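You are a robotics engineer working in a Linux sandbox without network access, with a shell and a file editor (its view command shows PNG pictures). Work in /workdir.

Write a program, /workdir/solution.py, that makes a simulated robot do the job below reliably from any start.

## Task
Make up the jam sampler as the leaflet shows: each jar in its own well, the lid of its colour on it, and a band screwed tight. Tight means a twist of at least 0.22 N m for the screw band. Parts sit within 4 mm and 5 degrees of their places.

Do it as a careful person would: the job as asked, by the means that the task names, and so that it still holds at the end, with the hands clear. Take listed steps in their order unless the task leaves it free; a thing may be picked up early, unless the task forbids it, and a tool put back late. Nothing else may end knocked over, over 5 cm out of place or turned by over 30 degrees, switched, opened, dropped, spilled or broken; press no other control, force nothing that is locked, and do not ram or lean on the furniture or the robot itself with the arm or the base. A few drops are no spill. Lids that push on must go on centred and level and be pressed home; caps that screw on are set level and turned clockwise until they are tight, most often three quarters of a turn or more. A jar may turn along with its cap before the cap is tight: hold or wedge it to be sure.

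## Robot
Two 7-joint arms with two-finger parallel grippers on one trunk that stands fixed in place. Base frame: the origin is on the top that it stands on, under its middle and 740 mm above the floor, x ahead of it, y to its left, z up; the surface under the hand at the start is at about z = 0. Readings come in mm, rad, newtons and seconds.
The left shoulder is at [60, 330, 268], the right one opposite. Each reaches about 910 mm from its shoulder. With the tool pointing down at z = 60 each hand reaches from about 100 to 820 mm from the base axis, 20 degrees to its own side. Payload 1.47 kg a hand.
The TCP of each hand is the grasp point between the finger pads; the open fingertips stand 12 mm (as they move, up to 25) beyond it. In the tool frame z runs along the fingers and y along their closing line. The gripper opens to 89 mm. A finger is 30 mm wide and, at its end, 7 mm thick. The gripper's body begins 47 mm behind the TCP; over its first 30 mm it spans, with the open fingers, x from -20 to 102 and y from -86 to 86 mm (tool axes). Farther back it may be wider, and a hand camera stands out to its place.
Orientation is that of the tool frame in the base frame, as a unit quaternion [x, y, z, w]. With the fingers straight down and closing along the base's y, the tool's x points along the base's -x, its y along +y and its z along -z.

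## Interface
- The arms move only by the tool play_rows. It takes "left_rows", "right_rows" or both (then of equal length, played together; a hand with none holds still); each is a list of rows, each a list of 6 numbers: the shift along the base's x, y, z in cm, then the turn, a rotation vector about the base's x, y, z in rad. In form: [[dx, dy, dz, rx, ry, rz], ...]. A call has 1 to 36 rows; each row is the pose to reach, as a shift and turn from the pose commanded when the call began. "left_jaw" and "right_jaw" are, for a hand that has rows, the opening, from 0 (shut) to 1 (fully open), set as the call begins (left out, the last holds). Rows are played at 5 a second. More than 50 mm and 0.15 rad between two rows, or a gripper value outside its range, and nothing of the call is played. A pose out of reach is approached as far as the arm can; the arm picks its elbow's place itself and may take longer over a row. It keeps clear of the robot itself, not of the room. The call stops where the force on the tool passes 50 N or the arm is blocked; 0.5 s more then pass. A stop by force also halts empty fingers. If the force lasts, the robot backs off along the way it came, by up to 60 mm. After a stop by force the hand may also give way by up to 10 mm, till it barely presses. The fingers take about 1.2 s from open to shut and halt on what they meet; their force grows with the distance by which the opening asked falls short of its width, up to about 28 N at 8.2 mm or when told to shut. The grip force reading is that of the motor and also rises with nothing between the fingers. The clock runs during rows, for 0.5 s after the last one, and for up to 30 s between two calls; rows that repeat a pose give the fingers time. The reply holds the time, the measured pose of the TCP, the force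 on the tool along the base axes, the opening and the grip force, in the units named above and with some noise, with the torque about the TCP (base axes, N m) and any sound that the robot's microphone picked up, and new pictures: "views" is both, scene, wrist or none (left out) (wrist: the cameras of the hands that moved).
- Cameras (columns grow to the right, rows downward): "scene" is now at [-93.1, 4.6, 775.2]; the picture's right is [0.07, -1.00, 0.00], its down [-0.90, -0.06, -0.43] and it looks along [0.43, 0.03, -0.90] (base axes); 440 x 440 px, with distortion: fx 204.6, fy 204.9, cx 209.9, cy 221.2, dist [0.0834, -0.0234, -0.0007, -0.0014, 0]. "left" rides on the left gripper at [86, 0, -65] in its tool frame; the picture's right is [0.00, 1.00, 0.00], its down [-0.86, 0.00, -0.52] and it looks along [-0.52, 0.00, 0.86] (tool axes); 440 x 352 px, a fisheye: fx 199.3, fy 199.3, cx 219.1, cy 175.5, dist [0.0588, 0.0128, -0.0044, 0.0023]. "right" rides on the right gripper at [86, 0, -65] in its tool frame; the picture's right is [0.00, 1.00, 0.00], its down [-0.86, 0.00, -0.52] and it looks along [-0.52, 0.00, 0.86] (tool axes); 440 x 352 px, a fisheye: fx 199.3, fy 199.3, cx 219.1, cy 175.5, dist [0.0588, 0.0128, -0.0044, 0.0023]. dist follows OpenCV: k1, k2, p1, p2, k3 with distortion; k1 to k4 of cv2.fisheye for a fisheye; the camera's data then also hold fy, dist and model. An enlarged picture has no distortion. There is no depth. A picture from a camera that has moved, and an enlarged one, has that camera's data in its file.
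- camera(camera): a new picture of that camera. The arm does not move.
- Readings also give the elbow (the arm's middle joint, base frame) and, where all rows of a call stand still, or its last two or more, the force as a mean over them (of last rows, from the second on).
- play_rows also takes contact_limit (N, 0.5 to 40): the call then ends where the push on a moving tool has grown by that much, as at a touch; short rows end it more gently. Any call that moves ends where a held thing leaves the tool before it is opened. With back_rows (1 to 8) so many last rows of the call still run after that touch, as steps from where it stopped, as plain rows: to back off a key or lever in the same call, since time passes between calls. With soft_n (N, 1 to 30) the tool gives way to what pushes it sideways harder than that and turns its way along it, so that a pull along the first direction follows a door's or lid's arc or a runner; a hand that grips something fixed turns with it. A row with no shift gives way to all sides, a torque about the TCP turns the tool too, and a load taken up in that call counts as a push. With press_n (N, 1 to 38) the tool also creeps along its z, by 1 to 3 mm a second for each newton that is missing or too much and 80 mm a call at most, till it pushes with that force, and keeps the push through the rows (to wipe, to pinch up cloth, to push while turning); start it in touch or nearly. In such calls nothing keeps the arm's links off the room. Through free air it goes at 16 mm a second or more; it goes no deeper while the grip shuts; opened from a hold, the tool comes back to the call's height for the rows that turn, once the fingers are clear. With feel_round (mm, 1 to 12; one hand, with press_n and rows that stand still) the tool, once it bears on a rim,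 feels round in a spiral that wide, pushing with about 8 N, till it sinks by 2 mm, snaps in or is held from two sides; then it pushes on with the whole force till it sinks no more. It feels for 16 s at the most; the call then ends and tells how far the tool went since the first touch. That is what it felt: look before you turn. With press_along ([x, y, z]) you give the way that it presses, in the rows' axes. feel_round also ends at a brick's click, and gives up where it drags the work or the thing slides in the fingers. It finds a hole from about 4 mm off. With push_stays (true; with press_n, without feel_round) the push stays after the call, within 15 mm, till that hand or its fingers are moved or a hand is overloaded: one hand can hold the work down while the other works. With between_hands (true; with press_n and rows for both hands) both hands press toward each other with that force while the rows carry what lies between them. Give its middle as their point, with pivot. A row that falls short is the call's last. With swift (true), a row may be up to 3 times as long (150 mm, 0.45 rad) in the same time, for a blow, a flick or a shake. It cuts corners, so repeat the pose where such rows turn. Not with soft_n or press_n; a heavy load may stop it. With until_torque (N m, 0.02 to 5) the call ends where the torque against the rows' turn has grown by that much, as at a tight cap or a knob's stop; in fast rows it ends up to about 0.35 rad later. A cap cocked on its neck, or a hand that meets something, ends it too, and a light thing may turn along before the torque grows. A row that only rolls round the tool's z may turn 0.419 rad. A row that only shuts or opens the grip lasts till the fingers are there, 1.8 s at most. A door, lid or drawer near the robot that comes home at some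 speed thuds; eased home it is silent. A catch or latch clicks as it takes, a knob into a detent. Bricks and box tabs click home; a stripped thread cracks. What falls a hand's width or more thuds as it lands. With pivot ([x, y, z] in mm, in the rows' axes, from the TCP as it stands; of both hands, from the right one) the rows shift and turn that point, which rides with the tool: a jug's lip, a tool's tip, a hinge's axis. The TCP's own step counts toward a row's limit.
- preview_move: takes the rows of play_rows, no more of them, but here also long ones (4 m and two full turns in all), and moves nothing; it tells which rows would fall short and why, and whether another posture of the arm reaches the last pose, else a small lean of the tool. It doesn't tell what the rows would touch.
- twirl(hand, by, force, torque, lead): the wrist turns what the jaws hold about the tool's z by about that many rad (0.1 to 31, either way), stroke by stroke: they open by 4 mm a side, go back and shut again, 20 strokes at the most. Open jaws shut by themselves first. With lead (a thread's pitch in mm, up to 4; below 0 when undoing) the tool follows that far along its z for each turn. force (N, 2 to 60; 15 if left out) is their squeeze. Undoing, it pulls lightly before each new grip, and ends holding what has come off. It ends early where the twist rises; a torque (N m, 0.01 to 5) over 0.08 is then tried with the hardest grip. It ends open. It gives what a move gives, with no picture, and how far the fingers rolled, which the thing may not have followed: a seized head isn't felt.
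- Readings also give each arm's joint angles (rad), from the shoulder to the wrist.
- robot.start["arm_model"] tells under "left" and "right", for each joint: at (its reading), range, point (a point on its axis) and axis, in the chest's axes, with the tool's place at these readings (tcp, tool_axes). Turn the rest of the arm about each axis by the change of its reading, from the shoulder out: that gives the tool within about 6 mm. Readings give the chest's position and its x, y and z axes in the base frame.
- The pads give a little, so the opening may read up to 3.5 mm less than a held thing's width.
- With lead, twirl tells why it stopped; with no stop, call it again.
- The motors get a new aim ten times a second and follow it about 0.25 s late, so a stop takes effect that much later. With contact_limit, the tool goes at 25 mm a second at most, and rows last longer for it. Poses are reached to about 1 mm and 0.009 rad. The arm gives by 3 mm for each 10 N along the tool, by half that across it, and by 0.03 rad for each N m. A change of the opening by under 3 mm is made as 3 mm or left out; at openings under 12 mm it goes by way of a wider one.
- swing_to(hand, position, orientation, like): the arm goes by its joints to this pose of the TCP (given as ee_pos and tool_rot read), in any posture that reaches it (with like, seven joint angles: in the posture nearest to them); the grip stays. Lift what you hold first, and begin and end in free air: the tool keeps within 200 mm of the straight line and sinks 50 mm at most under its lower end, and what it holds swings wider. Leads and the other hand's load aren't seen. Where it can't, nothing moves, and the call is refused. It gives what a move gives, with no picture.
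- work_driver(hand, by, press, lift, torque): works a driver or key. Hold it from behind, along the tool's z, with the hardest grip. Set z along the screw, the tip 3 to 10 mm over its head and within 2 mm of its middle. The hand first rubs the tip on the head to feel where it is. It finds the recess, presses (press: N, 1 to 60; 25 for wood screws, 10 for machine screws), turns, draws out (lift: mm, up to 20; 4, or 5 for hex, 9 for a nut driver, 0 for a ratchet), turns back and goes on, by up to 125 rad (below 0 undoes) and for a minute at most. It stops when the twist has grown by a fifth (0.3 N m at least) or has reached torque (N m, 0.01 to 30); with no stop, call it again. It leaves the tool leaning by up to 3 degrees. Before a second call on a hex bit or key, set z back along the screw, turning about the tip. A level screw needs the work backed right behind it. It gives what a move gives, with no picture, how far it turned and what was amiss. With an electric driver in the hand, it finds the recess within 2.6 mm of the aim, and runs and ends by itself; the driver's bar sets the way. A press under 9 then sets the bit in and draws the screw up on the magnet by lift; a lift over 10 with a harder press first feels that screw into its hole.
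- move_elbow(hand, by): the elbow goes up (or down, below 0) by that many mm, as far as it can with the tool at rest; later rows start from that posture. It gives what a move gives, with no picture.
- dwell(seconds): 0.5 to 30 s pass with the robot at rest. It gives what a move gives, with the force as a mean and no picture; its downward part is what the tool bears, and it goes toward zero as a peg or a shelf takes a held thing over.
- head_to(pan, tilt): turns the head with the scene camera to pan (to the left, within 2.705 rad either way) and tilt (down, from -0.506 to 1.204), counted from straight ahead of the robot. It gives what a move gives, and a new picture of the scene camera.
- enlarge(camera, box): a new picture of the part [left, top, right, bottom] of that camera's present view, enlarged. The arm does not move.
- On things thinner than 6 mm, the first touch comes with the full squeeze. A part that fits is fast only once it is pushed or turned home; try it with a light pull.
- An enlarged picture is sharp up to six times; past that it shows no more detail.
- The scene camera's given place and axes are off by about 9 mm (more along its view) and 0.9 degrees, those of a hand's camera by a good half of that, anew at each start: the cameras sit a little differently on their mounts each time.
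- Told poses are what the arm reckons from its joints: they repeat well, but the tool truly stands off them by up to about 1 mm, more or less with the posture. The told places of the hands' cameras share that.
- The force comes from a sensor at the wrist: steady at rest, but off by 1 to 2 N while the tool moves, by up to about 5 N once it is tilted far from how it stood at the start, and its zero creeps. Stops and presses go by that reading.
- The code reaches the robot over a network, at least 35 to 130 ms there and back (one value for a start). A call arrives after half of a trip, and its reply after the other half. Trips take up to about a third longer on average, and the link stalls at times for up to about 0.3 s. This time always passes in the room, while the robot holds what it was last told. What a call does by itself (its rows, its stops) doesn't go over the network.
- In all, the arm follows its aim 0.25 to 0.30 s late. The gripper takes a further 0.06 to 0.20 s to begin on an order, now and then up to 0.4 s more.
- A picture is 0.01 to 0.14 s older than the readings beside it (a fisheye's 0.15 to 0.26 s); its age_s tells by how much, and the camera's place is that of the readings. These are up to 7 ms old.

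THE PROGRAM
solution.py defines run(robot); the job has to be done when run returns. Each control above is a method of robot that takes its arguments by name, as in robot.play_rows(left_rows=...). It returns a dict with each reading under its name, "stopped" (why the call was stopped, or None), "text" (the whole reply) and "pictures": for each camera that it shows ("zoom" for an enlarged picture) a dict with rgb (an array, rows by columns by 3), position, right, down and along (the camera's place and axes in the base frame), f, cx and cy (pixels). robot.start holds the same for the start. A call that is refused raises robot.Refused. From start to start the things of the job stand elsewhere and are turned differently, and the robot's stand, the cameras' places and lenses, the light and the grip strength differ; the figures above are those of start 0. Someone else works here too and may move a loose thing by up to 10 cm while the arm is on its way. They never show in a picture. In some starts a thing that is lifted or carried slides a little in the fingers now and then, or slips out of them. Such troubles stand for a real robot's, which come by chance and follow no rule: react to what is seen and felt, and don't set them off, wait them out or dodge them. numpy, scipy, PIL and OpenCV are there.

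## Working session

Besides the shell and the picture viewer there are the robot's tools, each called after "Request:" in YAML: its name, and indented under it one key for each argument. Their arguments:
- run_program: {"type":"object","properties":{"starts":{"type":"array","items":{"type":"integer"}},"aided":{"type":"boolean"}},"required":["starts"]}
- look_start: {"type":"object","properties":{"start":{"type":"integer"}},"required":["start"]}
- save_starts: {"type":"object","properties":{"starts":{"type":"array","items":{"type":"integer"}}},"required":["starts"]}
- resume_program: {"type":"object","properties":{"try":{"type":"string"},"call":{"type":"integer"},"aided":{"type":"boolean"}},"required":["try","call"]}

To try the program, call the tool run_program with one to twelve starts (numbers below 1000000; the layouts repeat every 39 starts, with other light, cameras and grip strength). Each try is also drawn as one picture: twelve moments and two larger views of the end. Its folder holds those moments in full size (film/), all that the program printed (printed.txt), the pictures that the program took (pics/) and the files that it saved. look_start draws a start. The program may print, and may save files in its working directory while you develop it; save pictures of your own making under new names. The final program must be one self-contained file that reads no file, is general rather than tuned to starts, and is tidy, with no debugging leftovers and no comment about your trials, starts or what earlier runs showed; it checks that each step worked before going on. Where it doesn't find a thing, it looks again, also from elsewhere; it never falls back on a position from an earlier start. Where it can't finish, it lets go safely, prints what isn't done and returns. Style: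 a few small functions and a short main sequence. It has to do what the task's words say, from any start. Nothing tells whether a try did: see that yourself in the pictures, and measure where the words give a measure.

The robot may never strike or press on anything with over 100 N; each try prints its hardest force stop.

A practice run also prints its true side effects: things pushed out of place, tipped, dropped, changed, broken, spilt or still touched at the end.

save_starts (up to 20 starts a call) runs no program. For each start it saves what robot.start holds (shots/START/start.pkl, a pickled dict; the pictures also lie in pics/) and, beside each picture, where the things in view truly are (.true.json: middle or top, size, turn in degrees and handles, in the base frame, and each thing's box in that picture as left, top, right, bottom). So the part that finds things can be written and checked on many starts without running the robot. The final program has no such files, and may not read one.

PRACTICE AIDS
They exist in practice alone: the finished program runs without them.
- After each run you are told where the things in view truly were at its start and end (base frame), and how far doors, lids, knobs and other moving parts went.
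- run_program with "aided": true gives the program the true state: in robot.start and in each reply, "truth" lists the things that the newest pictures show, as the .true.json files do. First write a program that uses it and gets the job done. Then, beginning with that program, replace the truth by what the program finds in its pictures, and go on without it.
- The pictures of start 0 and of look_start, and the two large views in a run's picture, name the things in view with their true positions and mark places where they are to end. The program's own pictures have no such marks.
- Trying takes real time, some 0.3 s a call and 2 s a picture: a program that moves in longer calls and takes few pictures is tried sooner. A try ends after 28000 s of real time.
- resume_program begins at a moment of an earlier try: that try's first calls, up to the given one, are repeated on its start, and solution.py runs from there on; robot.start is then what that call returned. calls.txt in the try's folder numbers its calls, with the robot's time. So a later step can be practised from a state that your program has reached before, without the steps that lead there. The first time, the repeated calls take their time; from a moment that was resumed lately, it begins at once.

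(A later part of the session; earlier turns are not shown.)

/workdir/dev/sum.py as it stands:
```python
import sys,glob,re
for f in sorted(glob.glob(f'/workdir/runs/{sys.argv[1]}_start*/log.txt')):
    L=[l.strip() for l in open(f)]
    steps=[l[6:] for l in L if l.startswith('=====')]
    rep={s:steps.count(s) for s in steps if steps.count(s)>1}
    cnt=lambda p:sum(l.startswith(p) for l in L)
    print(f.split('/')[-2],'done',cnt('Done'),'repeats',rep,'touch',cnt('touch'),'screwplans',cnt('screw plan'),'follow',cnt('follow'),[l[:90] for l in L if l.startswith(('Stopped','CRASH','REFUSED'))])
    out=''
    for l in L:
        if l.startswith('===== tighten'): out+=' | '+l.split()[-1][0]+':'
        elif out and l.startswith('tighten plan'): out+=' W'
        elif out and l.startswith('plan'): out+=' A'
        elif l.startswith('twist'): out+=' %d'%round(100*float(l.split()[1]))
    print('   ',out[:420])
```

```bash
cd /workdir; ls; ls dev dev/src; wc -l dev/src/*.py; python3 dev/sum.py 038
```

```text
__pycache__
dev
pics
runs
shots
solution.py
start0
view
dev:
aimerr.py
base0.py
bench.py
build.sh
c1.py
c2.py
c3.py
c4.py
c5.py
c6.py
c7.py
c8.py
calls.sh
collect.py
dbg.py
e1.py
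e2.py
e3.py
e4.py
e5.py
e6.py
e7.py
e8.py
e9.py
ed.py
env.py
jarset.pkl
jarset.py
lay.py
layouts.pkl
log.sh
lowlids.py
mk_meet.py
mkset.py
mont.py
pics.py
plan_test.py
set
short.sh
slides.py
src
src_027
src_031
src_035
src_036
src_037
step.sh
sum.py
t1.py
t10.py
t11.py
t12.py
t13.py
t14.py
t2.py
t20.py
t21.py
t22.py
t23.py
t24.py
t25.py
t26.py
t27.py
t3.py
t4.py
t5.py
t6.py
t7.py
t8.py
t9.py
toppled.pkl
util.py
v1.py
v2.py
x1.py
x2.py
x_drop.py
x_drop2.py
x_fall.py
x_meet.py
x_meet2.py
x_pinch.py
x_twist.py

dev/src:
a_head.py
b_geom.py
c_view.py
d_find.py
e_plan.py
f_arms.py
g_eyes.py
h_job.py
i_screw.py
j_main.py
   40 dev/src/a_head.py
  146 dev/src/b_geom.py
  133 dev/src/c_view.py
  218 dev/src/d_find.py
  193 dev/src/e_plan.py
  167 dev/src/f_arms.py
  157 dev/src/g_eyes.py
  250 dev/src/h_job.py
  127 dev/src/i_screw.py
   28 dev/src/j_main.py
 1459 total
038_start10 done 3 repeats {'jar red': 3, 'jar purple': 2, 'jar orange': 4, 'jar green': 12} touch 3 screwplans 0 follow 4 ['Stopped: the jar could not be brought to its place. Not done: green jar in its well; lid o']
    
038_start33 done 0 repeats {'jar red': 12} touch 0 screwplans 0 follow 1 ['Stopped: the jar could not be brought to its place. Not done: red jar in its well; purple ']
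    
038_start34 done 6 repeats {'jar red': 3, 'jar green': 2, 'lid red': 3, 'lid orange': 12} touch 6 screwplans 0 follow 4 ['Stopped: the lid could not be brought to its place. Not done: lid on the orange jar; lid o']
    
038_start35 done 0 repeats {'jar red': 12} touch 0 screwplans 0 follow 1 ['Stopped: the jar could not be brought to its place. Not done: red jar in its well; purple ']
    
038_start36 done 4 repeats {'jar red': 2, 'jar green': 3, 'lid red': 12} touch 4 screwplans 0 follow 4 ['Stopped: the lid could not be brought to its place. Not done: lid on the red jar; lid on t']
    
038_start4 done 4 repeats {'jar red': 2, 'jar purple': 2, 'jar green': 3, 'lid red': 6} touch 4 screwplans 0 follow 4 ['Stopped: the left arm cannot get out of the way. Not done: lid on the red jar; lid on the ']
    
```

```bash
cd /workdir; cat dev/x_drop2.py; cat dev/build.sh
```

```text
# practice only: lets go of some parts in mid-carry to try the recovery
DROPS={('jar','red'):1,('jar','green'):1,('lid','red'):1,('lid','orange'):1,('band','purple'):1}
def _drop(arms,hand): arms.set_jaws(hand,80); arms.set_jaws(hand,0)
_carry=Porter.carry
def _dropping(self,colour,attempt):
    key=(self.hold.part.kind.name,colour); hand=self.hold.hand; arms=self.arms
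    if DROPS.get(key) and not TAG[0].startswith('tighten'):
        DROPS[key]-=1
        rng=np.random.default_rng(int(abs(self.table.caddy[0])*100)+len(colour)+sum(DROPS.values()))
        p=at_height(arms.pose(hand),178); p[:2]+=rng.uniform(0,0.85)*(self.table.well(colour)-p[:3])[:2]
        ok=arms.travel(hand,p); print('DROP',key,ok,deg(p))
        if ok: _drop(arms,hand); return False
    return _carry(self,colour,attempt)
Porter.carry=_dropping
_wrench=Screwer.wrench_held_jar; ONCE=[1]
def _slip(self):
    if ONCE:
        ONCE.pop(); hand=self.porter.hold.hand; self.arms.rise(hand,213)
        if int(self.table.caddy[0]*10)%2: self.arms.travel(hand,self.porter.pose_for(np.array([330, 200 * SIDE[hand], 232]), 0.3 * SIDE[hand]))
        print('DROP aloft',deg(self.arms.pose(hand))); _drop(self.arms,hand); return False
    return _wrench(self)
Screwer.wrench_held_jar=_slip
#!/bin/bash
# build.sh final | build.sh [extra files]   (lines ending in #dbg are left out of the final build)
cd /workdir
if [ "$1" = final ]; then cat dev/src/*.py | grep -v '#dbg$' > solution.py; else cat dev/src/*.py dev/dbg.py "$@" > solution.py; fi
python3 -m py_compile solution.py && wc -l solution.py
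```

```bash
cd /workdir; cat dev/src/a_head.py dev/src/b_geom.py dev/src/c_view.py
```

```text
"""Makes up the jam sampler: jars into their wells, lids on, bands on and tight.

Lengths are in mm, angles in rad. A pose is [x, y, z, azimuth, lean]: the TCP, the compass
direction of the hand's camera, and how far the wrist leans over in that direction.
"""
from collections import namedtuple
from contextlib import suppress
from functools import partial
from itertools import combinations, product

import cv2
import numpy as np
from scipy.optimize import least_squares
from scipy.spatial.transform import Rotation

HANDS = ("left", "right")
OTHER = {"left": "right", "right": "left"}
SIDE = {"left": 1, "right": -1}
SHOULDER = {hand: np.array([60.0, 330.0 * SIDE[hand], 268.0]) for hand in HANDS}
FULL_OPENING, AJAR = 89.0, 66.0
FINGERTIP = 22.5
WRIST = 247.0
UP = np.array([0.0, 0.0, 1.0])

COLOURS = ("red", "purple", "orange", "green")
WELL_X = dict(zip(COLOURS, (-129.0, -43.0, 43.0, 129.0)))
WELL_Y, WELL_RADIUS, LABEL_Y, CADDY_TOP = 14.0, 29.0, -38.0, 28.0

# grip: depth of the fingertips under the top; start_top, end_top: height of the top before and after placing
Kind = namedtuple("Kind", "name radius height grip opening start_top end_top")
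JAR = Kind("jar", 28.0, 70.0, 34.5, 74.0, 70.0, 82.0)
LID = Kind("lid", 25.0, 4.0, 5.5, 66.0, 24.0, 84.0)
BAND = Kind("band", 28.0, 14.0, 11.2, 70.0, 14.0, 85.0)
TOPPLED_GRIP = 54.0  # a jar that lies on its side is taken this far from its mouth


class GiveUp(Exception):
    """A step cannot be finished."""


# ---------------------------------------------------------------- geometry

def wrap(angle):
    return (angle + np.pi) % (2 * np.pi) - np.pi


def heading(angle):
    """Level unit vectors in the given compass directions."""
    angle = np.asarray(angle, float)
    return np.stack([np.cos(angle), np.sin(angle), np.zeros_like(angle)], -1)


def from_frame(frame, points):
    """Base coordinates of points given in the level frame (x, y, yaw)."""
    axes = np.array([heading(frame[2]), heading(frame[2] + np.pi / 2), UP])
    return np.asarray(points) @ axes + [frame[0], frame[1], 0]


def to_frame(frame, points):
    return from_frame((0, 0, -frame[2]), points - [frame[0], frame[1], 0])


def tool_axes(poses):
    out, lean = heading(poses[..., 3]), poses[..., 4:5]
    x = np.cos(lean) * out - np.sin(lean) * UP
    z = -np.sin(lean) * out - np.cos(lean) * UP
    return np.stack([x, np.cross(z, x), z], -1)


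def wrist_offset(hand, poses):
    """The wrist as seen from the shoulder."""
    return poses[..., :3] - WRIST * tool_axes(poses)[..., 2] - SHOULDER[hand]


def bearing(hand, poses):
    offset = wrist_offset(hand, poses)
    return np.arctan2(offset[..., 1], offset[..., 0])


def shifted(poses, shift):
    poses = np.array(poses, float)
    poses[..., :3] += shift
    return poses


def at_height(poses, z):
    poses = np.array(poses, float)
    poses[..., 2] = z
    return poses


def backed_off(poses, distance=70):
    return shifted(poses, -distance * tool_axes(poses)[..., 2])


def grip_poses(hand, point, azimuths, lean):
    """Poses whose pads close on the upright line through point, their lowest corners level with it."""
    poses = np.array([[0, 0, 0, azimuth, lean] for azimuth in azimuths], float)
    across = np.clip(24 * np.sin(lean), -15, 15)
    rise = (15 - abs(across)) * abs(np.sin(lean))
    poses[:, :3] = point + rise * UP - tool_axes(poses) @ [across, 0, FINGERTIP]
    poses[:, 3] = bearing(hand, poses) + wrap(poses[:, 3] - bearing(hand, poses))
    return poses


def sweep(hand, start, end, step=42.0, turn=0.135):
    """Poses from start to end, eased at both ends, with the wrist on an arc round its shoulder."""
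    ends = np.array([start, end])
    radii, bearings = np.linalg.norm(wrist_offset(hand, ends)[:, :2], axis=1), bearing(hand, ends)

    def between(shares):
        poses = start + shares[:, None] * (end - start)
        arc = np.interp(shares, [0, 1], radii)[:, None] * heading(np.interp(shares, [0, 1], bearings))
        poses[:, :2] += (arc - wrist_offset(hand, poses))[:, :2]
        return poses

    pace = np.diff(between(np.linspace(0, 1, 21)), axis=0) * 20
    count = int(max(np.linalg.norm(pace[:, :3], axis=1).max() / step, np.linalg.norm(pace[0, 3:]) / turn)) + 1
    return between(np.append((np.arange(count) + 0.5) / count, 1))


def path(hand, corners):
    """Poses through all corners, after the first."""
    kept = [corners[0]]
    for corner in corners[1:-1]:
        if min(np.abs((corner - near) * [1, 1, 1, 100, 100]).max() for near in (kept[-1], corners[-1])) > 3:
            kept.append(corner)
    return np.vstack([sweep(hand, *leg) for leg in zip(kept, kept[1:] + corners[-1:])])


def forearm(hand, poses):
    """Points along the forearm, from the wrist to an elbow that stands straight up."""
    outward = heading(bearing(hand, poses))
    end = wrist_offset(hand, poses) - 76 * outward
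    span = np.linalg.norm(end, axis=-1, keepdims=True)
    pitch = np.arcsin(end[:, 2:] / span) + np.arccos(np.clip((span**2 + 298**2 - 351**2) / (2 * 298 * span), -1, 1))
    elbow = 298 * (np.cos(pitch) * outward + np.sin(pitch) * UP)
    return SHOULDER[hand] + np.linspace(end, elbow, 6, axis=1)


def arm_balls(hand, poses, opening):
    """Centres and radii of balls that fill the fingers, gripper, camera, wrist and forearm."""
    y = opening / 2
    finger = [(x, y + 4, z, 4.5) for x in (-10.5, 10.5) for z in (17, 10, 3, -4, -11)]
    finger += [(0, y + 6, 2, 7), (0, y + 13, -18, 14), (0, y + 22, -40, 17), (0, y / 2 + 30, -66, 20), (0, 20, -70, 23)]
    body = [(0, 0, -115, 48), (-46, 0, -105, 30), (90, 0, -75, 24), (60, 0, -115, 26),
            (0, 0, -160, 45), (0, 0, -205, 45), (0, 0, -WRIST, 55)]
    balls = np.vstack([finger, np.multiply(finger, [1, -1, 1, 1]), body])
    centres = poses[:, None, :3] + np.einsum("nij,kj->nki", tool_axes(poses), balls[:, :3])
    return np.concatenate([centres, forearm(hand, poses)], 1), np.append(balls[:, 3], [52, 55, 60, 65, 70, 75])


def arms_gap(hand, poses, other_pose):
    """For each pose of one arm, its distance from the other arm."""
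    centres, radii = arm_balls(hand, poses, AJAR)
    others = arm_balls(OTHER[hand], other_pose[None], AJAR)[0][0]
    return (np.linalg.norm(centres[:, :, None] - others, axis=-1) - radii[:, None] - radii).min((1, 2))


def post_gap(points, x, y, radius, top):
    """Distance of points from an upright cylinder."""
    side, over = np.hypot(points[..., 0] - x, points[..., 1] - y) - radius, points[..., 2] - top
    return np.hypot(np.maximum(side, 0), np.maximum(over, 0)) + np.minimum(np.maximum(side, over), 0)


def caddy_gap(points, caddy):
    return (np.abs(to_frame(caddy, points)) - [178, 54, CADDY_TOP]).max(-1)


def leaflet_gap(points, leaflet):
    x, y, z = np.moveaxis(to_frame(leaflet, points), -1, 0)
    return np.maximum.reduce([np.abs(x) - 210, 0.5 * z - 0.866 * (y + 96), z - 265])


def neighbours_gap(points, lane):
    """Distance of points from the back of the table outside this job's lane, where tall things may stand."""
    x, y, z = np.moveaxis(points, -1, 0)
    return np.maximum.reduce([np.minimum(y - min(lane), max(lane) - y), 480 - x, z - 320])


def robot_gap(points):
    """Distance of points from the camera mast and the arms' columns."""
    posts = [(0, 0, 50, 60), (30, 0, 30, 103), (-25, 0, 28, 800), (60, 330, 63, 330), (60, -330, 63, 330)]
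    return np.minimum.reduce([post_gap(points, *post) for post in posts])


# ---------------------------------------------------------------- cameras

# the hues in degrees at which a tint begins, is full from, is full to and ends; then the saturations that it needs
TINTS = {"red": ((-22, -12, 9, 15), (0.12, 0.3)), "purple": ((242, 258, 320, 336), (0.06, 0.15)),
         "orange": ((18, 22, 36, 40), (0.3, 0.55)), "green": ((85, 99, 141, 155), (0.1, 0.25)),
         "gold": ((33, 39, 72, 88), (0.11, 0.25))}


def grid(*axes):
    return np.stack(np.meshgrid(*axes, indexing="ij"), -1).reshape(-1, len(axes)).astype(float)


def ramp(values, low, high):
    return np.clip((values - low) / (high - low), 0, 1)


def tint_pictures(rgb, overexposed):
    """For each tint, how much each pixel has of it. An overexposed orange looks yellow, so that counts as both."""
    restored = np.maximum(rgb, overexposed * rgb.max(-1, keepdims=True) * np.float32([1.05, 1, 1]))
    hue, saturation, value = cv2.split(cv2.cvtColor(restored, cv2.COLOR_RGB2HSV))
    saturation = saturation * value / (value + 0.1)
    tints = {name: np.float32(np.interp(hue, hues, [0, 1, 1, 0], period=360)) * ramp(saturation, *saturations)
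             for name, (hues, saturations) in TINTS.items()}
    return dict(tints, orange=np.minimum(tints["orange"] + tints["gold"] * overexposed[..., 0], 1),
                any=ramp(saturation, 0.15, 0.35), pale=np.log(rgb.min(-1) + 0.1),
                bright=np.log(restored[..., :2].min(-1) + 0.1))


class View:
    """A picture with its camera's place; error is how that camera sits off on its mount, grey its colour cast."""

    def __init__(self, picture, error=np.zeros(6), grey=None):
        self.picture = picture
        self.set_error(error)
        self.rgb = cv2.GaussianBlur(picture["rgb"].astype(np.float32), (0, 0), 0.7)
        self.grey = self.table_grey() if grey is None else grey
        overexposed = ramp(self.rgb, 235, 250)
        self.rgb /= np.float32(110 * self.grey)
        self.tints = tint_pictures(self.rgb, overexposed)

    def set_error(self, error):
        told = np.array([self.picture[name] for name in ("right", "down", "along")], float).T
        self.origin = np.array(self.picture["position"], float) + told @ error[:3]
        self.axes = told @ Rotation.from_rotvec(error[3:]).as_matrix()

    def table_grey(self):
        colours = self.sample(grid(np.arange(50, 650, 12), np.arange(-600, 600, 12), [0]))
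        colours = colours[colours.min(1) > np.maximum(25, 0.65 * colours.max(1))]
        return np.median(colours / colours.mean(1, keepdims=True), 0) if len(colours) else np.ones(3)

    def blurred(self, tint, length):
        """The picture of a tint, blurred by about that length on the table."""
        return cv2.GaussianBlur(self.tints[tint], (0, 0), length * self.picture["f"] / self.origin[2])

    def project(self, points):
        lens = self.picture
        x, y, z = np.moveaxis((points - self.origin) @ self.axes, -1, 0)
        if lens.get("model") == "fisheye":
            off_axis = np.maximum(np.hypot(x, y), 1e-9)
            angle = np.arctan2(off_axis, z)
            scale = angle * np.polyval([*lens["dist"][::-1], 1], angle**2) / off_axis
        else:
            scale = 1 / np.maximum(z, 1e-3)
            if "dist" in lens:
                square = np.minimum((x * x + y * y) * scale**2, 3)
                scale = scale * (1 + lens["dist"][0] * square + lens["dist"][1] * square**2)
        return np.stack([lens["cx"] + lens["f"] * x * scale, lens["cy"] + lens.get("fy", lens["f"]) * y * scale], -1)

    def lookup(self, pixels, image=None):
        """The picture's values at pixels; 0 outside it."""
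        image = self.rgb if image is None else image
        flat = pixels.astype(np.float32).reshape(-1, 2)
        padded = np.pad(flat, ((0, 1024 - len(flat) % 1024), (0, 0))).reshape(-1, 1024, 2)
        values = cv2.remap(image, padded, None, cv2.INTER_LINEAR).reshape(-1, *image.shape[2:])
        return values[:len(flat)].reshape(*pixels.shape[:-1], *image.shape[2:])

    def sample(self, points, image=None):
        return self.lookup(self.project(points), image)

    def crossings(self, dashes):
        """The pixel of each dash in space, and the picture's direction across it."""
        ends = self.project(dashes)
        across = (ends[..., 1, ::-1] - ends[..., 0, ::-1]) * [1, -1]
        return ends[..., 0, :], across / np.linalg.norm(across, axis=-1, keepdims=True)

    def contrast(self, pixels, across):
        before, after = self.lookup(pixels - across), self.lookup(pixels + across)
        return np.linalg.norm(after - before, axis=-1) * (np.minimum(before, after).max(-1) > 0.05)

    def best_place(self, dashes, places):
        """The place at which the dashes lie on the most edges."""
        pixels, across = self.crossings(places[:, None, None] + dashes)
        width = max(0.7 * self.picture["f"] / np.linalg.norm(places[0] - self.origin), 1)
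        return places[np.tanh(4 * self.contrast(pixels, width * across)).sum(1).argmax()]

    def snap(self, dashes, reach):
        """For each dash: the pixel of the clearest edge within reach, and the mm per pixel across it (0 if none)."""
        pixels, across = self.crossings(dashes)
        size = np.linalg.norm(dashes[:, 0] - self.origin, axis=1, keepdims=True) / self.picture["f"]
        steps = np.linspace(-1, 1, 41)
        trials = pixels[:, None] + (across * np.maximum(reach / size, 2))[:, None] * steps[:, None]
        contrast = self.contrast(trials, (across * np.maximum(0.4 / size, 1))[:, None]) * (1 - 0.4 * steps**2)
        best = contrast.argmax(1)
        clear = (contrast.max(1) > 0.04) & (np.abs(steps[best]) < 1)
        return trials[np.arange(len(best)), best], across * size * clear[:, None]


def fit_edges(views, outline, start, spread, reaches):
    """The figures near start for which outline(figures, view) lies on edges, and the share of it that does."""
    def misfit(figures):
        gaps = [((view.project(outline(figures, view)[:, 0]) - pixels) * across).sum(1)
                for view, (pixels, across) in zip(views, edges)]
        return np.concatenate(gaps)

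    def residuals(offsets):
        gaps = misfit(start + offsets * spread) / (reach / 5)
        return np.append(np.sign(gaps) * np.sqrt(np.log1p(gaps**2)), offsets)

    offsets = np.zeros(len(start))
    for reach in reaches:
        edges = [view.snap(outline(start + offsets * spread, view), reach) for view in views]
        offsets = least_squares(residuals, offsets, method="lm", ftol=1e-4).x
    seen = np.concatenate([across.any(1) for _, across in edges])
    return start + offsets * spread, np.mean(seen & (np.abs(misfit(start + offsets * spread)) < reach / 3))


def best_frame(score, places, yaws):
    """The level frame (x, y, yaw) with the highest score(places, yaw), and that score."""
    scores = np.array([score(places[:, None], yaw) for yaw in yaws])
    i, j = np.unravel_index(scores.argmax(), scores.shape)
    return np.append(places[j, :2], yaws[i]), scores.max()
```

```bash
cd /workdir; cat dev/src/d_find.py dev/src/e_plan.py
```

```text
# ---------------------------------------------------------------- finding things

def find_leaflet(view):
    """The frame of the leaflet, a pale sheet that leans back, and how clear its outline is."""
    def outline(margin):
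        half, low, high = 210 + margin, -margin / 306, 1 + margin / 306
        sides = [grid(np.linspace(-190, 190, 9), [low, high]), grid([-half, half], np.linspace(0.07, 0.93, 6))]
        x, rise = np.vstack(sides).T
        return np.column_stack([x, 153 * rise - 96, 265 * rise])

    def score(places, yaw):
        inner, outer = (view.sample(places + from_frame((0, 0, yaw), outline(margin)), pale) for margin in (-9, 9))
        return np.tanh((inner - outer) / (0.1 * (inner + outer) + 1e-3)).mean(1)

    pale = np.maximum(2 * view.rgb.min(-1) - view.rgb.max(-1), 0)
    return best_frame(score, grid(range(480, 760, 7), range(-450, 450, 7), [0]), np.radians(range(-117, -62, 3)))


def find_caddy(view, near=None, filled=()):
    """The rough frame of the caddy, by its row of coloured labels or the jars in it, and how well they match."""
    def score(places, yaw, count=None):
        shares = [view.sample(places + from_frame((0, 0, yaw), marks[colour][:count]), soft[colour]).mean(1)
                  for colour in COLOURS]
        return np.sqrt(shares).mean(0)

    label = grid([0, -36, -18, 18, 36], [LABEL_Y], [CADDY_TOP])
    jar = grid([0, -16, 16], [WELL_Y, WELL_Y - 16, WELL_Y + 16], [76])
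    marks = {colour: (jar if colour in filled else label) + [x, 0, 0] for colour, x in WELL_X.items()}
    soft = {colour: view.blurred(colour, 8) for colour in COLOURS}
    if near is None:
        anywhere = grid(range(100, 650, 14), range(-450, 450, 14), [0])
        near = best_frame(partial(score, count=1), anywhere, np.radians(range(0, 360, 6)))[0]
    for span in (30, 5):
        steps = np.linspace(-span, span, 13)
        near, match = best_frame(score, grid(near[0] + steps, near[1] + steps, [0]), near[2] + steps / 300)
    return near, match


def circle_dashes(centre, radius, angles):
    return centre + radius * heading(angles[:, None] + [0, 0.01])


def caddy_outline(caddy):
    """Dashes along the rims of the wells and the ends of the labels."""
    label = grid([-39, 39], LABEL_Y + np.linspace(-8, 8, 5), [0])[:, None] + [[0, 0, 0], [0, 1, 0]]
    well = circle_dashes([0, WELL_Y, 0], WELL_RADIUS, np.radians(np.arange(0, 360, 12)))
    return from_frame(caddy, np.vstack([np.vstack([well, label]) + [x, 0, CADDY_TOP] for x in WELL_X.values()]))


def fit_mount(views, caddy, depth):
    """A fit's quality, the caddy's frame and the camera's error; depth: a guess at the error along its view."""
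    def outline(figures, view):
        view.set_error(figures[3:])
        return caddy_outline(figures[:3])

    def rough_pixels(view):
        view.set_error(start[3:])
        return view.project(caddy_outline(find_caddy(view, caddy)[0])[::9, 0])

    def rough_misfit(offsets):
        figures = start + offsets * spread
        gaps = [view.project(outline(figures, view)[::9, 0]) - pixels for view, pixels in zip(views, rough)]
        return np.append(np.ravel(gaps) / 6, offsets)

    start, spread = np.append(caddy, [0, 0, depth, 0, 0, 0]), np.array([30, 30, 0.1, 4, 4, 0.1, 0.008, 0.008, 0.008])
    rough = [rough_pixels(view) for view in views]
    start = start + least_squares(rough_misfit, np.zeros(9)).x * spread
    spread[5] = 7
    figures, quality = fit_edges(views, outline, start, spread, (6, 4, 3, 2))
    return quality, figures[:3], figures[3:]


def calibrate(views, caddy):
    """The best fit of a hand camera's mount to its views of the caddy from several sides."""
    fits = []
    for depth in (0, 8, -8, 16, -16, 24, -24):
        fits.append(fit_mount(views, caddy, depth))
        if fits[-1][0] > 0.85:
            break
    return max(fits, key=lambda fit: fit[0])


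def toward_camera(view, points):
    offset = view.origin - points
    return np.arctan2(offset[..., 1], offset[..., 0])


def find_well(view, well, reach):
    """The middle of the well's rim within reach of its expected place, or None."""
    dashes = circle_dashes(0, WELL_RADIUS, toward_camera(view, well) + np.linspace(-2.1, 2.1, 48))
    start = view.best_place(dashes[::2], around(well, reach, 0.8))
    middle, quality = fit_edges([view], lambda place, _: place + dashes, start, np.array([2, 2, 0.01]), (2.5, 1.5))
    print("well", middle - well, "%.2f" % quality)  #dbg
    return middle if quality > 0.5 else None


def likeness(view, kind, colour, tops):
    """How much the picture looks like that part with its top at each of these places, from 0 to 1."""
    def share(tint, radius, depth=0, angles=np.arange(12) * np.pi / 6):
        ring = radius * heading(toward_camera(view, tops)[:, None] + angles)
        return view.sample(tops[:, None] + ring - depth * UP, view.tints[tint]).mean(1)

    if kind is BAND:
        middle = share(colour, 10) if colour else 1 - np.maximum(share("gold", 10), 0.7 * share("any", 10))
        signs = [share("gold", 22.5), share("gold", 26), middle, 1 - share("gold", 36, 7)]
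    elif kind is LID:
        shine = share("bright", 22.5) - np.maximum(share("bright", 15), share("bright", 30))
        signs = [share(colour, 7), share(colour, 16)**2, ramp(share("gold", 22.5) + ramp(shine, 0, 0.4), 0, 0.8),
                 ramp(share("any", 23), 0, 0.5), 1 - share("gold", 31)]
    else:
        front, flanks = np.linspace(-0.8, 0.8, 7), np.array([-1.7, -1.3, 1.3, 1.7])
        shoulder, label, foot = (share("pale", 28, depth, front) for depth in (17, 37, 59))
        glare = 0.7 * ramp(share("pale", 10, 4) - share("pale", 37, 20, flanks), 0.15, 0.35)
        signs = [ramp(share(colour, 28, 17, front), 0, 0.6), ramp(share(colour, 10, 4) + glare, -0.15, 0.9),
                 ramp(label - shoulder, 0, 0.5), ramp(label - foot, -0.1, 0.3), 1 - share(colour, 37, 20, flanks),
                 ramp(share("pale", 24, 2) - shoulder, 0.1, 0.5), ramp(share("any", 24, 2), 1.1, 0.6)]
    return np.prod(signs, 0)


def tinted(view, tint, points):
    """For each point, whether the picture shows the tint near it."""
    return view.sample(points, cv2.dilate(view.tints[tint], np.ones((29, 29)))) > 0.3


def sightings(view, kind, colour, tops, least=0.3):
    """The parts seen with their tops at these places, the likeliest first."""
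    tops = tops[tinted(view, colour or "gold", tops)]
    scores, parts = likeness(view, kind, colour, tops), []
    while len(parts) < (1 if colour else 4) and scores.max(initial=0) > least:
        near = np.linalg.norm(tops - tops[scores.argmax()], axis=1) < 45
        top = np.average(tops[near], 0, scores[near]**4)
        parts.append(Part(kind, colour, top, score=scores.max() * (1 - np.linalg.norm(top - view.origin) / 2000)))
        scores[near] = 0
    return parts


def find_toppled(view, colour, places, yaws):
    """The likeliest jar that lies on its side with its middle over one of these places."""
    def score(places, yaw):
        def share(tint, lengths, angles, radius=28):
            x, angle = grid(lengths, angles).T
            y, z = radius * np.sin(facing + angle), JAR.radius + radius * np.cos(facing + angle)
            points = np.stack(np.broadcast_arrays(x, y, z), -1)
            return view.sample(places + from_frame((0, 0, yaw), points), soft[tint]).mean(1)

        facing = np.arctan2((view.origin - places) @ heading(yaw + np.pi / 2), view.origin[2] - 28)
        front = np.linspace(-1, 1, 5)
        signs = [ramp(share(colour, (-30, -23, -16), front), 0, 0.9), ramp(share(colour, [15], front), -1, 0.9),
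                 ramp(share("pale", (-7, 7), front) - share("pale", (-15, 15), front), 0, 1),
                 ramp(share("pale", [31], front, 24) - share("pale", [-31], front), -0.2, 0.4),
                 1 - share(colour, (-28, -18, 15), (-1.5, 1.5), 34)]
        return np.sqrt(np.prod(signs, 0).clip(0))

    soft = {tint: view.blurred(tint, 1.5) for tint in (colour, "pale")}
    frame, match = best_frame(score, places, yaws)
    return Part(JAR, colour, from_frame(frame, [35 - TOPPLED_GRIP, 0, 50]), heading(frame[2]), match, fallen=True)


def fallen_sightings(view, kind, colour, places):
    """What may be a dropped part at these places: a band on wood or on its jar, a lid's underside, a lying jar."""
    if kind is BAND:
        return sightings(view, BAND, None, np.vstack([places + 20 * UP, places + 73 * UP]), least=0.12)
    if kind is LID:
        discs = sightings(view, LID, "gold", places + LID.height * UP)
        return [disc.but(colour=colour, score=0.4 * disc.score, fallen=True) for disc in discs]
    places = places[tinted(view, colour, places + 40 * UP)][::3]
    jars = [find_toppled(view, colour, places, AZIMUTHS[::2])] if len(places) else []
    return [jar for jar in jars if jar.score > 0.4]


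def around(point, reach, step, heights=(0,)):
    steps = np.arange(-reach, reach + step / 2, step)
    return point + grid(steps, steps, heights)


# circular edges that a camera sees: radius, depth under the top, and the arc, counted from the side that faces it
EDGES = {JAR: [(28, 24, -1.1, 1.1), (28, 46, -1.1, 1.1), (21.1, -0.6, -1.5, 1.5), (24.4, -0.6, 1.7, 4.6)],
         LID: [(20, -0.6, -1.5, 1.5), (20, -0.6, 1.6, 4.7), (24.9, -0.6, 1.2, 5.1)],
         BAND: [(20.7, -0.6, -1.8, 1.8), (27.6, -0.6, -1.5, 1.5), (27.6, -0.6, 1.6, 4.7)]}
UNDERSIDE_EDGES = {LID: [(24.7, 0, -1.5, 1.5), (24.7, 0, 1.6, 4.7)],
                   BAND: [(20.7, 12.5, 1.2, 5.1), (25.8, -0.6, 2, 4.3), *EDGES[BAND][1:]]}


def measure(view, part, tops, rise=0.01, tilt=1e-4):
    """The part fitted to the picture's edges from the best of these places; rise, tilt: how far those may be off."""
    def tipped(figures):
        return Rotation.from_rotvec([-figures[4], figures[3], 0]).as_matrix()

    def outline(figures, _=None):
        return figures[:3] + dashes @ tipped(figures).T

    facing = toward_camera(view, part.top)
    dashes = np.concatenate([circle_dashes(-depth * UP, radius, facing + np.linspace(first, last, 24))
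                             for radius, depth, first, last in (UNDERSIDE_EDGES if part.fallen else EDGES)[part.kind]])
    start = np.append(view.best_place(outline(np.append([0, 0, 0], part.axis[:2]))[::2], tops), part.axis[:2])
    figures, quality = fit_edges([view], outline, start, np.array([2, 2, rise, tilt, tilt]), (2.5, 1.2, 1.2))
    return part.but(top=figures[:3], axis=tipped(figures)[:, 2], score=quality)


def locate(view, part, reach, heights=(0,), **freedom):
    """The part as a close picture shows it within reach of its expected place, or None."""
    tops = around(part.top, reach, 0.8, heights)
    scores = likeness(view, part.kind, "gold" if part.fallen and part.kind is LID else part.colour, tops)
    likely = scores.max() > (0.02 if part.kind is JAR else 0.15)
    found = likely and measure(view, part, tops[scores > 0.2 * scores.max()], **freedom)
    print("locate", part.kind.name, part.colour, part.top, "%.2f" % scores.max(), found and "%s %s %.2f %s" % (found.top - part.top, np.degrees(found.axis[:2]), found.score, truth(found)) or truth(part))  #dbg
    return found if found and found.score > 0.6 else None


def find_place(view, table, colour, reach):
    """The middle of a well, by its rim or by what was last put there; None if that is not seen within reach."""
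    kind = table.filled.get(colour)
    if kind is None:
        return find_well(view, table.well(colour), reach)
    seen = locate(view, Part(kind, colour, table.well(colour, kind.end_top)), reach)
    return seen and seen.top


# ---------------------------------------------------------------- planning

CRUISE, HOVER = 175.0, 160.0
AZIMUTHS = np.radians(np.arange(0, 360, 10))
TURNING_LEANS, HOLDING_LEANS = (28, 35, 42, 48, -35, -42, -48, -55), (44, 50, -48, -54, -60)
STROKE = 0.18
Plan = namedtuple("Plan", "cost hand pose second")


class Part:
    """A jar, lid or band: top is the middle of its upper face, axis that face's normal.

    A fallen lid or band lies upside down. A fallen jar lies on its side: top is then over the place
    to take it, and axis points to its mouth.
    """

    def __init__(self, kind, colour, top, axis=UP, score=0.0, fallen=False):
        self.kind, self.colour, self.top = kind, colour, np.array(top, float)
        self.axis, self.score, self.fallen = axis, score, fallen

    def but(self, **changes):
        return Part(**{**vars(self), **changes})

    def toppled(self):
        return self.fallen and self.kind is JAR

    def by_proper_top(self):
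        """This fallen part with the top and axis of the face that belongs on top."""
        if self.kind is JAR:
            return Part(JAR, self.colour, self.top - 22 * UP + TOPPLED_GRIP * self.axis, self.axis)
        return Part(self.kind, self.colour, self.top - self.kind.height * self.axis, -self.axis)


class Table:
    """Where things stand, as last seen."""

    def __init__(self):
        self.caddy = self.leaflet = None
        self.loose = []
        self.missed = []  # sightings that a close look did not bear out
        self.clutter = []  # posts (x, y, radius, top) where the fingertips met something
        self.lane = []  # values of y between which the back of the table belongs to this job
        self.filled = {}  # for each colour, the kind of part that was last put at its well

    def enter(self, part):
        """Notes a sighting, unless a better one of the same part is known or its like has misled before."""
        def alike(others, reach):
            return [other for other in others if (other.kind, other.colour) == (part.kind, part.colour)
                    and np.linalg.norm(other.top - part.top) < reach]

        twins = alike(self.loose, np.inf if part.colour else 45)
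        misses = sum(other.fallen == part.fallen for other in alike(self.missed, 15))
        if part.score > 0.55 * misses and all(part.score > known.score for known in twins):
            self.loose = [known for known in self.loose if known not in twins] + [part]

    def well(self, colour, z=CADDY_TOP):
        return from_frame(self.caddy, [WELL_X[colour], WELL_Y, z])

    def jar_posts(self):
        return [(*self.well(colour)[:2], JAR.radius, kind.end_top) for colour, kind in self.filled.items()]

    def clearance(self, hand, poses, opening, but=None):
        """For each pose, the arm's distance from the things on the table, leaving out what stands at the place but."""
        centres, radii = arm_balls(hand, poses, opening)
        parts = [(*part.top[:2], part.kind.radius, part.top[2]) for part in self.loose]
        gaps = [post_gap(centres, *post) for post in parts + self.clutter + self.jar_posts()
                if but is None or np.hypot(*(but[:2] - post[:2])) > 15]
        gaps += [caddy_gap(centres, self.caddy), leaflet_gap(centres, self.leaflet) - 15,
                 neighbours_gap(centres, self.lane), np.where(radii > 15, centres[..., 2] - 15, np.inf)]
        return (np.minimum.reduce(gaps) - radii).min(1)

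    def room(self, hand, poses, opening, but=None):
        """For each pose, how much is to spare: from the things on the table, from the robot and in the reach."""
        centres, radii = arm_balls(hand, poses, opening)
        body = np.minimum(robot_gap(centres), post_gap(centres, *SHOULDER[OTHER[hand]][:2], 120, 500)) - radii
        reach = np.linalg.norm(wrist_offset(hand, poses), axis=1)
        roll = np.abs(poses[:, 3] - bearing(hand, poses))
        return np.minimum.reduce([self.clearance(hand, poses, opening, but), body.min(1),
                                  (reach - 190) / 3, (705 - reach) / 2, (2.9 - roll) * 50])

    def free_spot(self, hand):
        """A pose just over the clearest patch of the table between the arms."""
        poses = grid(np.arange(180, 460, 20), np.arange(self.leaflet[1] - 120, 340, 20), [25], [0], [0])
        room = np.minimum.reduce([self.room(hand, poses + [0, 0, 0, roll, 0], AJAR) for roll in (-1, 0, 1)])
        return poses[(room - np.abs(poses[:, 1]) / 100).argmax()]


def crowding(room):
    """Cost of having little room."""
    return np.exp(np.minimum(2 - room / 5, 20))


def shortlist(plans, count=6):
    """The best few of these plans that differ from one another."""
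    def differ(one, other):
        return one.hand != other.hand or np.abs((one.pose - other.pose)[3:] * [1, 2]).max() > 0.4

    chosen = []
    for plan in sorted(plans, key=lambda plan: plan.cost):
        if plan.cost < 60 and len(chosen) < count and all(differ(plan, other) for other in chosen):
            chosen.append(plan)
    return chosen


def in_turn(plans, attempt):
    """The plans, led by another of the good ones at each attempt."""
    first = attempt % max(sum(plan.cost < plans[0].cost + 3 for plan in plans), 1)
    return plans[first:] + plans[:first]


def ranked_grips(table, hand, point, lean, opening, roll=0.0, azimuths=AZIMUTHS):
    """Plans for gripping at point, the best first."""
    poses = grip_poses(hand, point, azimuths, lean)
    room = np.minimum(table.room(hand, poses, opening, point), table.room(hand, at_height(poses, CRUISE), opening))
    costs = crowding(room) + 0.3 * np.abs(poses[:, 3] - bearing(hand, poses) - roll)
    return [Plan(costs[i], hand, poses[i], None) for i in np.argsort(costs)]


def transfer_plans(table, part, target, busy_hand):
    """Plans for bringing part to target: a pose to pick it and a second one to place it."""
    kind, plans = part.kind, []
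    azimuths = [np.arctan2(-part.axis[1], -part.axis[0])] if part.toppled() else AZIMUTHS
    for hand, lean in product(HANDS, np.radians([0, 15, -15, 28, -28, 38])):
        place = ranked_grips(table, hand, target - kind.grip * UP, lean, kind.opening)[0]
        cost = (30 * abs(lean) if part.fallen else place.cost + 5 * abs(lean)) + 0.5 * (hand != busy_hand)
        plans += [Plan(cost + pick.cost + np.linalg.norm(part.top - SHOULDER[hand]) / 150, hand, pick.pose, place.pose)
                  for pick in ranked_grips(table, hand, part.top - kind.grip * UP, lean, kind.opening, 0.0, azimuths)]
    return shortlist(plans)


def leaning_grips(table, hand, point, leans, shallow):
    """Poses all round a jar at a well and their costs; shallow ones reach only just past its middle."""
    poses = np.vstack([grip_poses(hand, point, table.caddy[2] + AZIMUTHS, lean) for lean in np.radians(leans)])
    lean = poses[:, 4:]
    poses = shifted(poses, shallow * np.sign(lean) * (23 * np.cos(lean) - 2.5) * heading(poses[:, 3]))
    room = np.minimum.reduce([table.room(hand, backed_off(poses, distance), AJAR, point) for distance in (6, 35, 70)])
    stretch = np.abs(np.linalg.norm(wrist_offset(hand, poses), axis=1) - 420) / 300
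    return poses, crowding(room) + stretch + np.abs(lean[:, 0] - 0.1) + 100 * (room < 3)


def tightening_plans(table, top):
    """Plans for two hands that lean apart: one hand's pose on the band and, second, the other's on the jar."""
    plans = []
    for hand in HANDS:
        turns, turn_costs = leaning_grips(table, hand, top - BAND.grip * UP, TURNING_LEANS, shallow=False)
        holds, hold_costs = leaning_grips(table, OTHER[hand], at_height(top, 32), HOLDING_LEANS, shallow=True)
        skews = np.abs(wrap(turns[:, 3:4] - holds[:, 3] + np.pi * (turns[:, 4:] * holds[:, 4] > 0)))
        costs = turn_costs[:, None] + hold_costs + 3 * skews
        costs[skews > 2 * (np.abs(turns[:, 4:]) + np.abs(holds[:, 4]) - 1.47)] = np.inf
        for i, j in zip(*np.unravel_index(np.argsort(costs, axis=None)[:400], costs.shape)):
            way_in = np.linspace(holds[j], backed_off(holds[j], 50), 3)
            gap = arms_gap(OTHER[hand], way_in, turns[i]).min()
            if gap > 4.5:
                cost = costs[i, j] + crowding(2 * gap - 10)
                plans.append(Plan(cost, hand, turns[i] + [0, 0, 0, STROKE / 2, 0], holds[j]))
    return shortlist(plans, 12)


def screwing_plans(table, top, busy_hand):
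    """Plans for long clockwise strokes round the band's axis: from a pose to a second one."""
    plans = []
    for hand, lean in product(HANDS, np.radians([0, 15, 28])):
        poses = grip_poses(hand, top - BAND.grip * UP, AZIMUTHS, lean)
        poses = poses[np.argsort(poses[:, 3])]
        room = np.minimum(table.room(hand, poses, AJAR, top), table.room(hand, at_height(poses, CRUISE), AJAR))
        for last, first in combinations(range(len(poses)), 2):
            strokes = 7.5 / (poses[first, 3] - poses[last, 3])
            cost = np.ceil(strokes) + strokes / 4 + crowding(room[last:first + 1].min()) + 5 * lean
            if strokes > 1.7:
                plans.append(Plan(cost + 2 * (hand != busy_hand), hand, poses[first], poses[last]))
    return shortlist(plans)


def routes(table, hand, start, goal, other_pose):
    """Corners of clear ways from start to goal, the best first: straight over, drawn in to the shoulder, or high."""
    def drawn_in(pose, radius, leaning):
        wrist, pose = wrist_offset(hand, pose), pose * [1, 1, 1, 1, leaning]
        return shifted(pose, at_height(wrist * min(radius / np.hypot(*wrist[:2]), 1) - wrist_offset(hand, pose), 0))

    ways = {}
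    for z, tuck in product((CRUISE, 340), [(700, True), (420, True), (300, True), (320, False)]):
        first, last = (at_height(pose, max(pose[2], z)) for pose in (start, goal))
        second, third = drawn_in(first, *tuck), drawn_in(last, *tuck)
        for corners in ([first, second, third, last], [first, third, last], [first, second, last]):
            poses = path(hand, [start, *corners, goal])
            aloft = poses[poses[:, 2] >= CRUISE - 1]
            gap = np.minimum(table.clearance(hand, aloft, 74) - 12, arms_gap(hand, aloft, other_pose))
            if gap.min() > min(0, gap[0] - 1, gap[-1] - 1):
                cost = crowding(np.minimum(gap, table.room(hand, aloft, 74))).sum() / 3 + len(poses) / 20
                ways[round(cost, 2)] = [*corners, goal]
    return [ways[cost] for cost in sorted(ways)]
```

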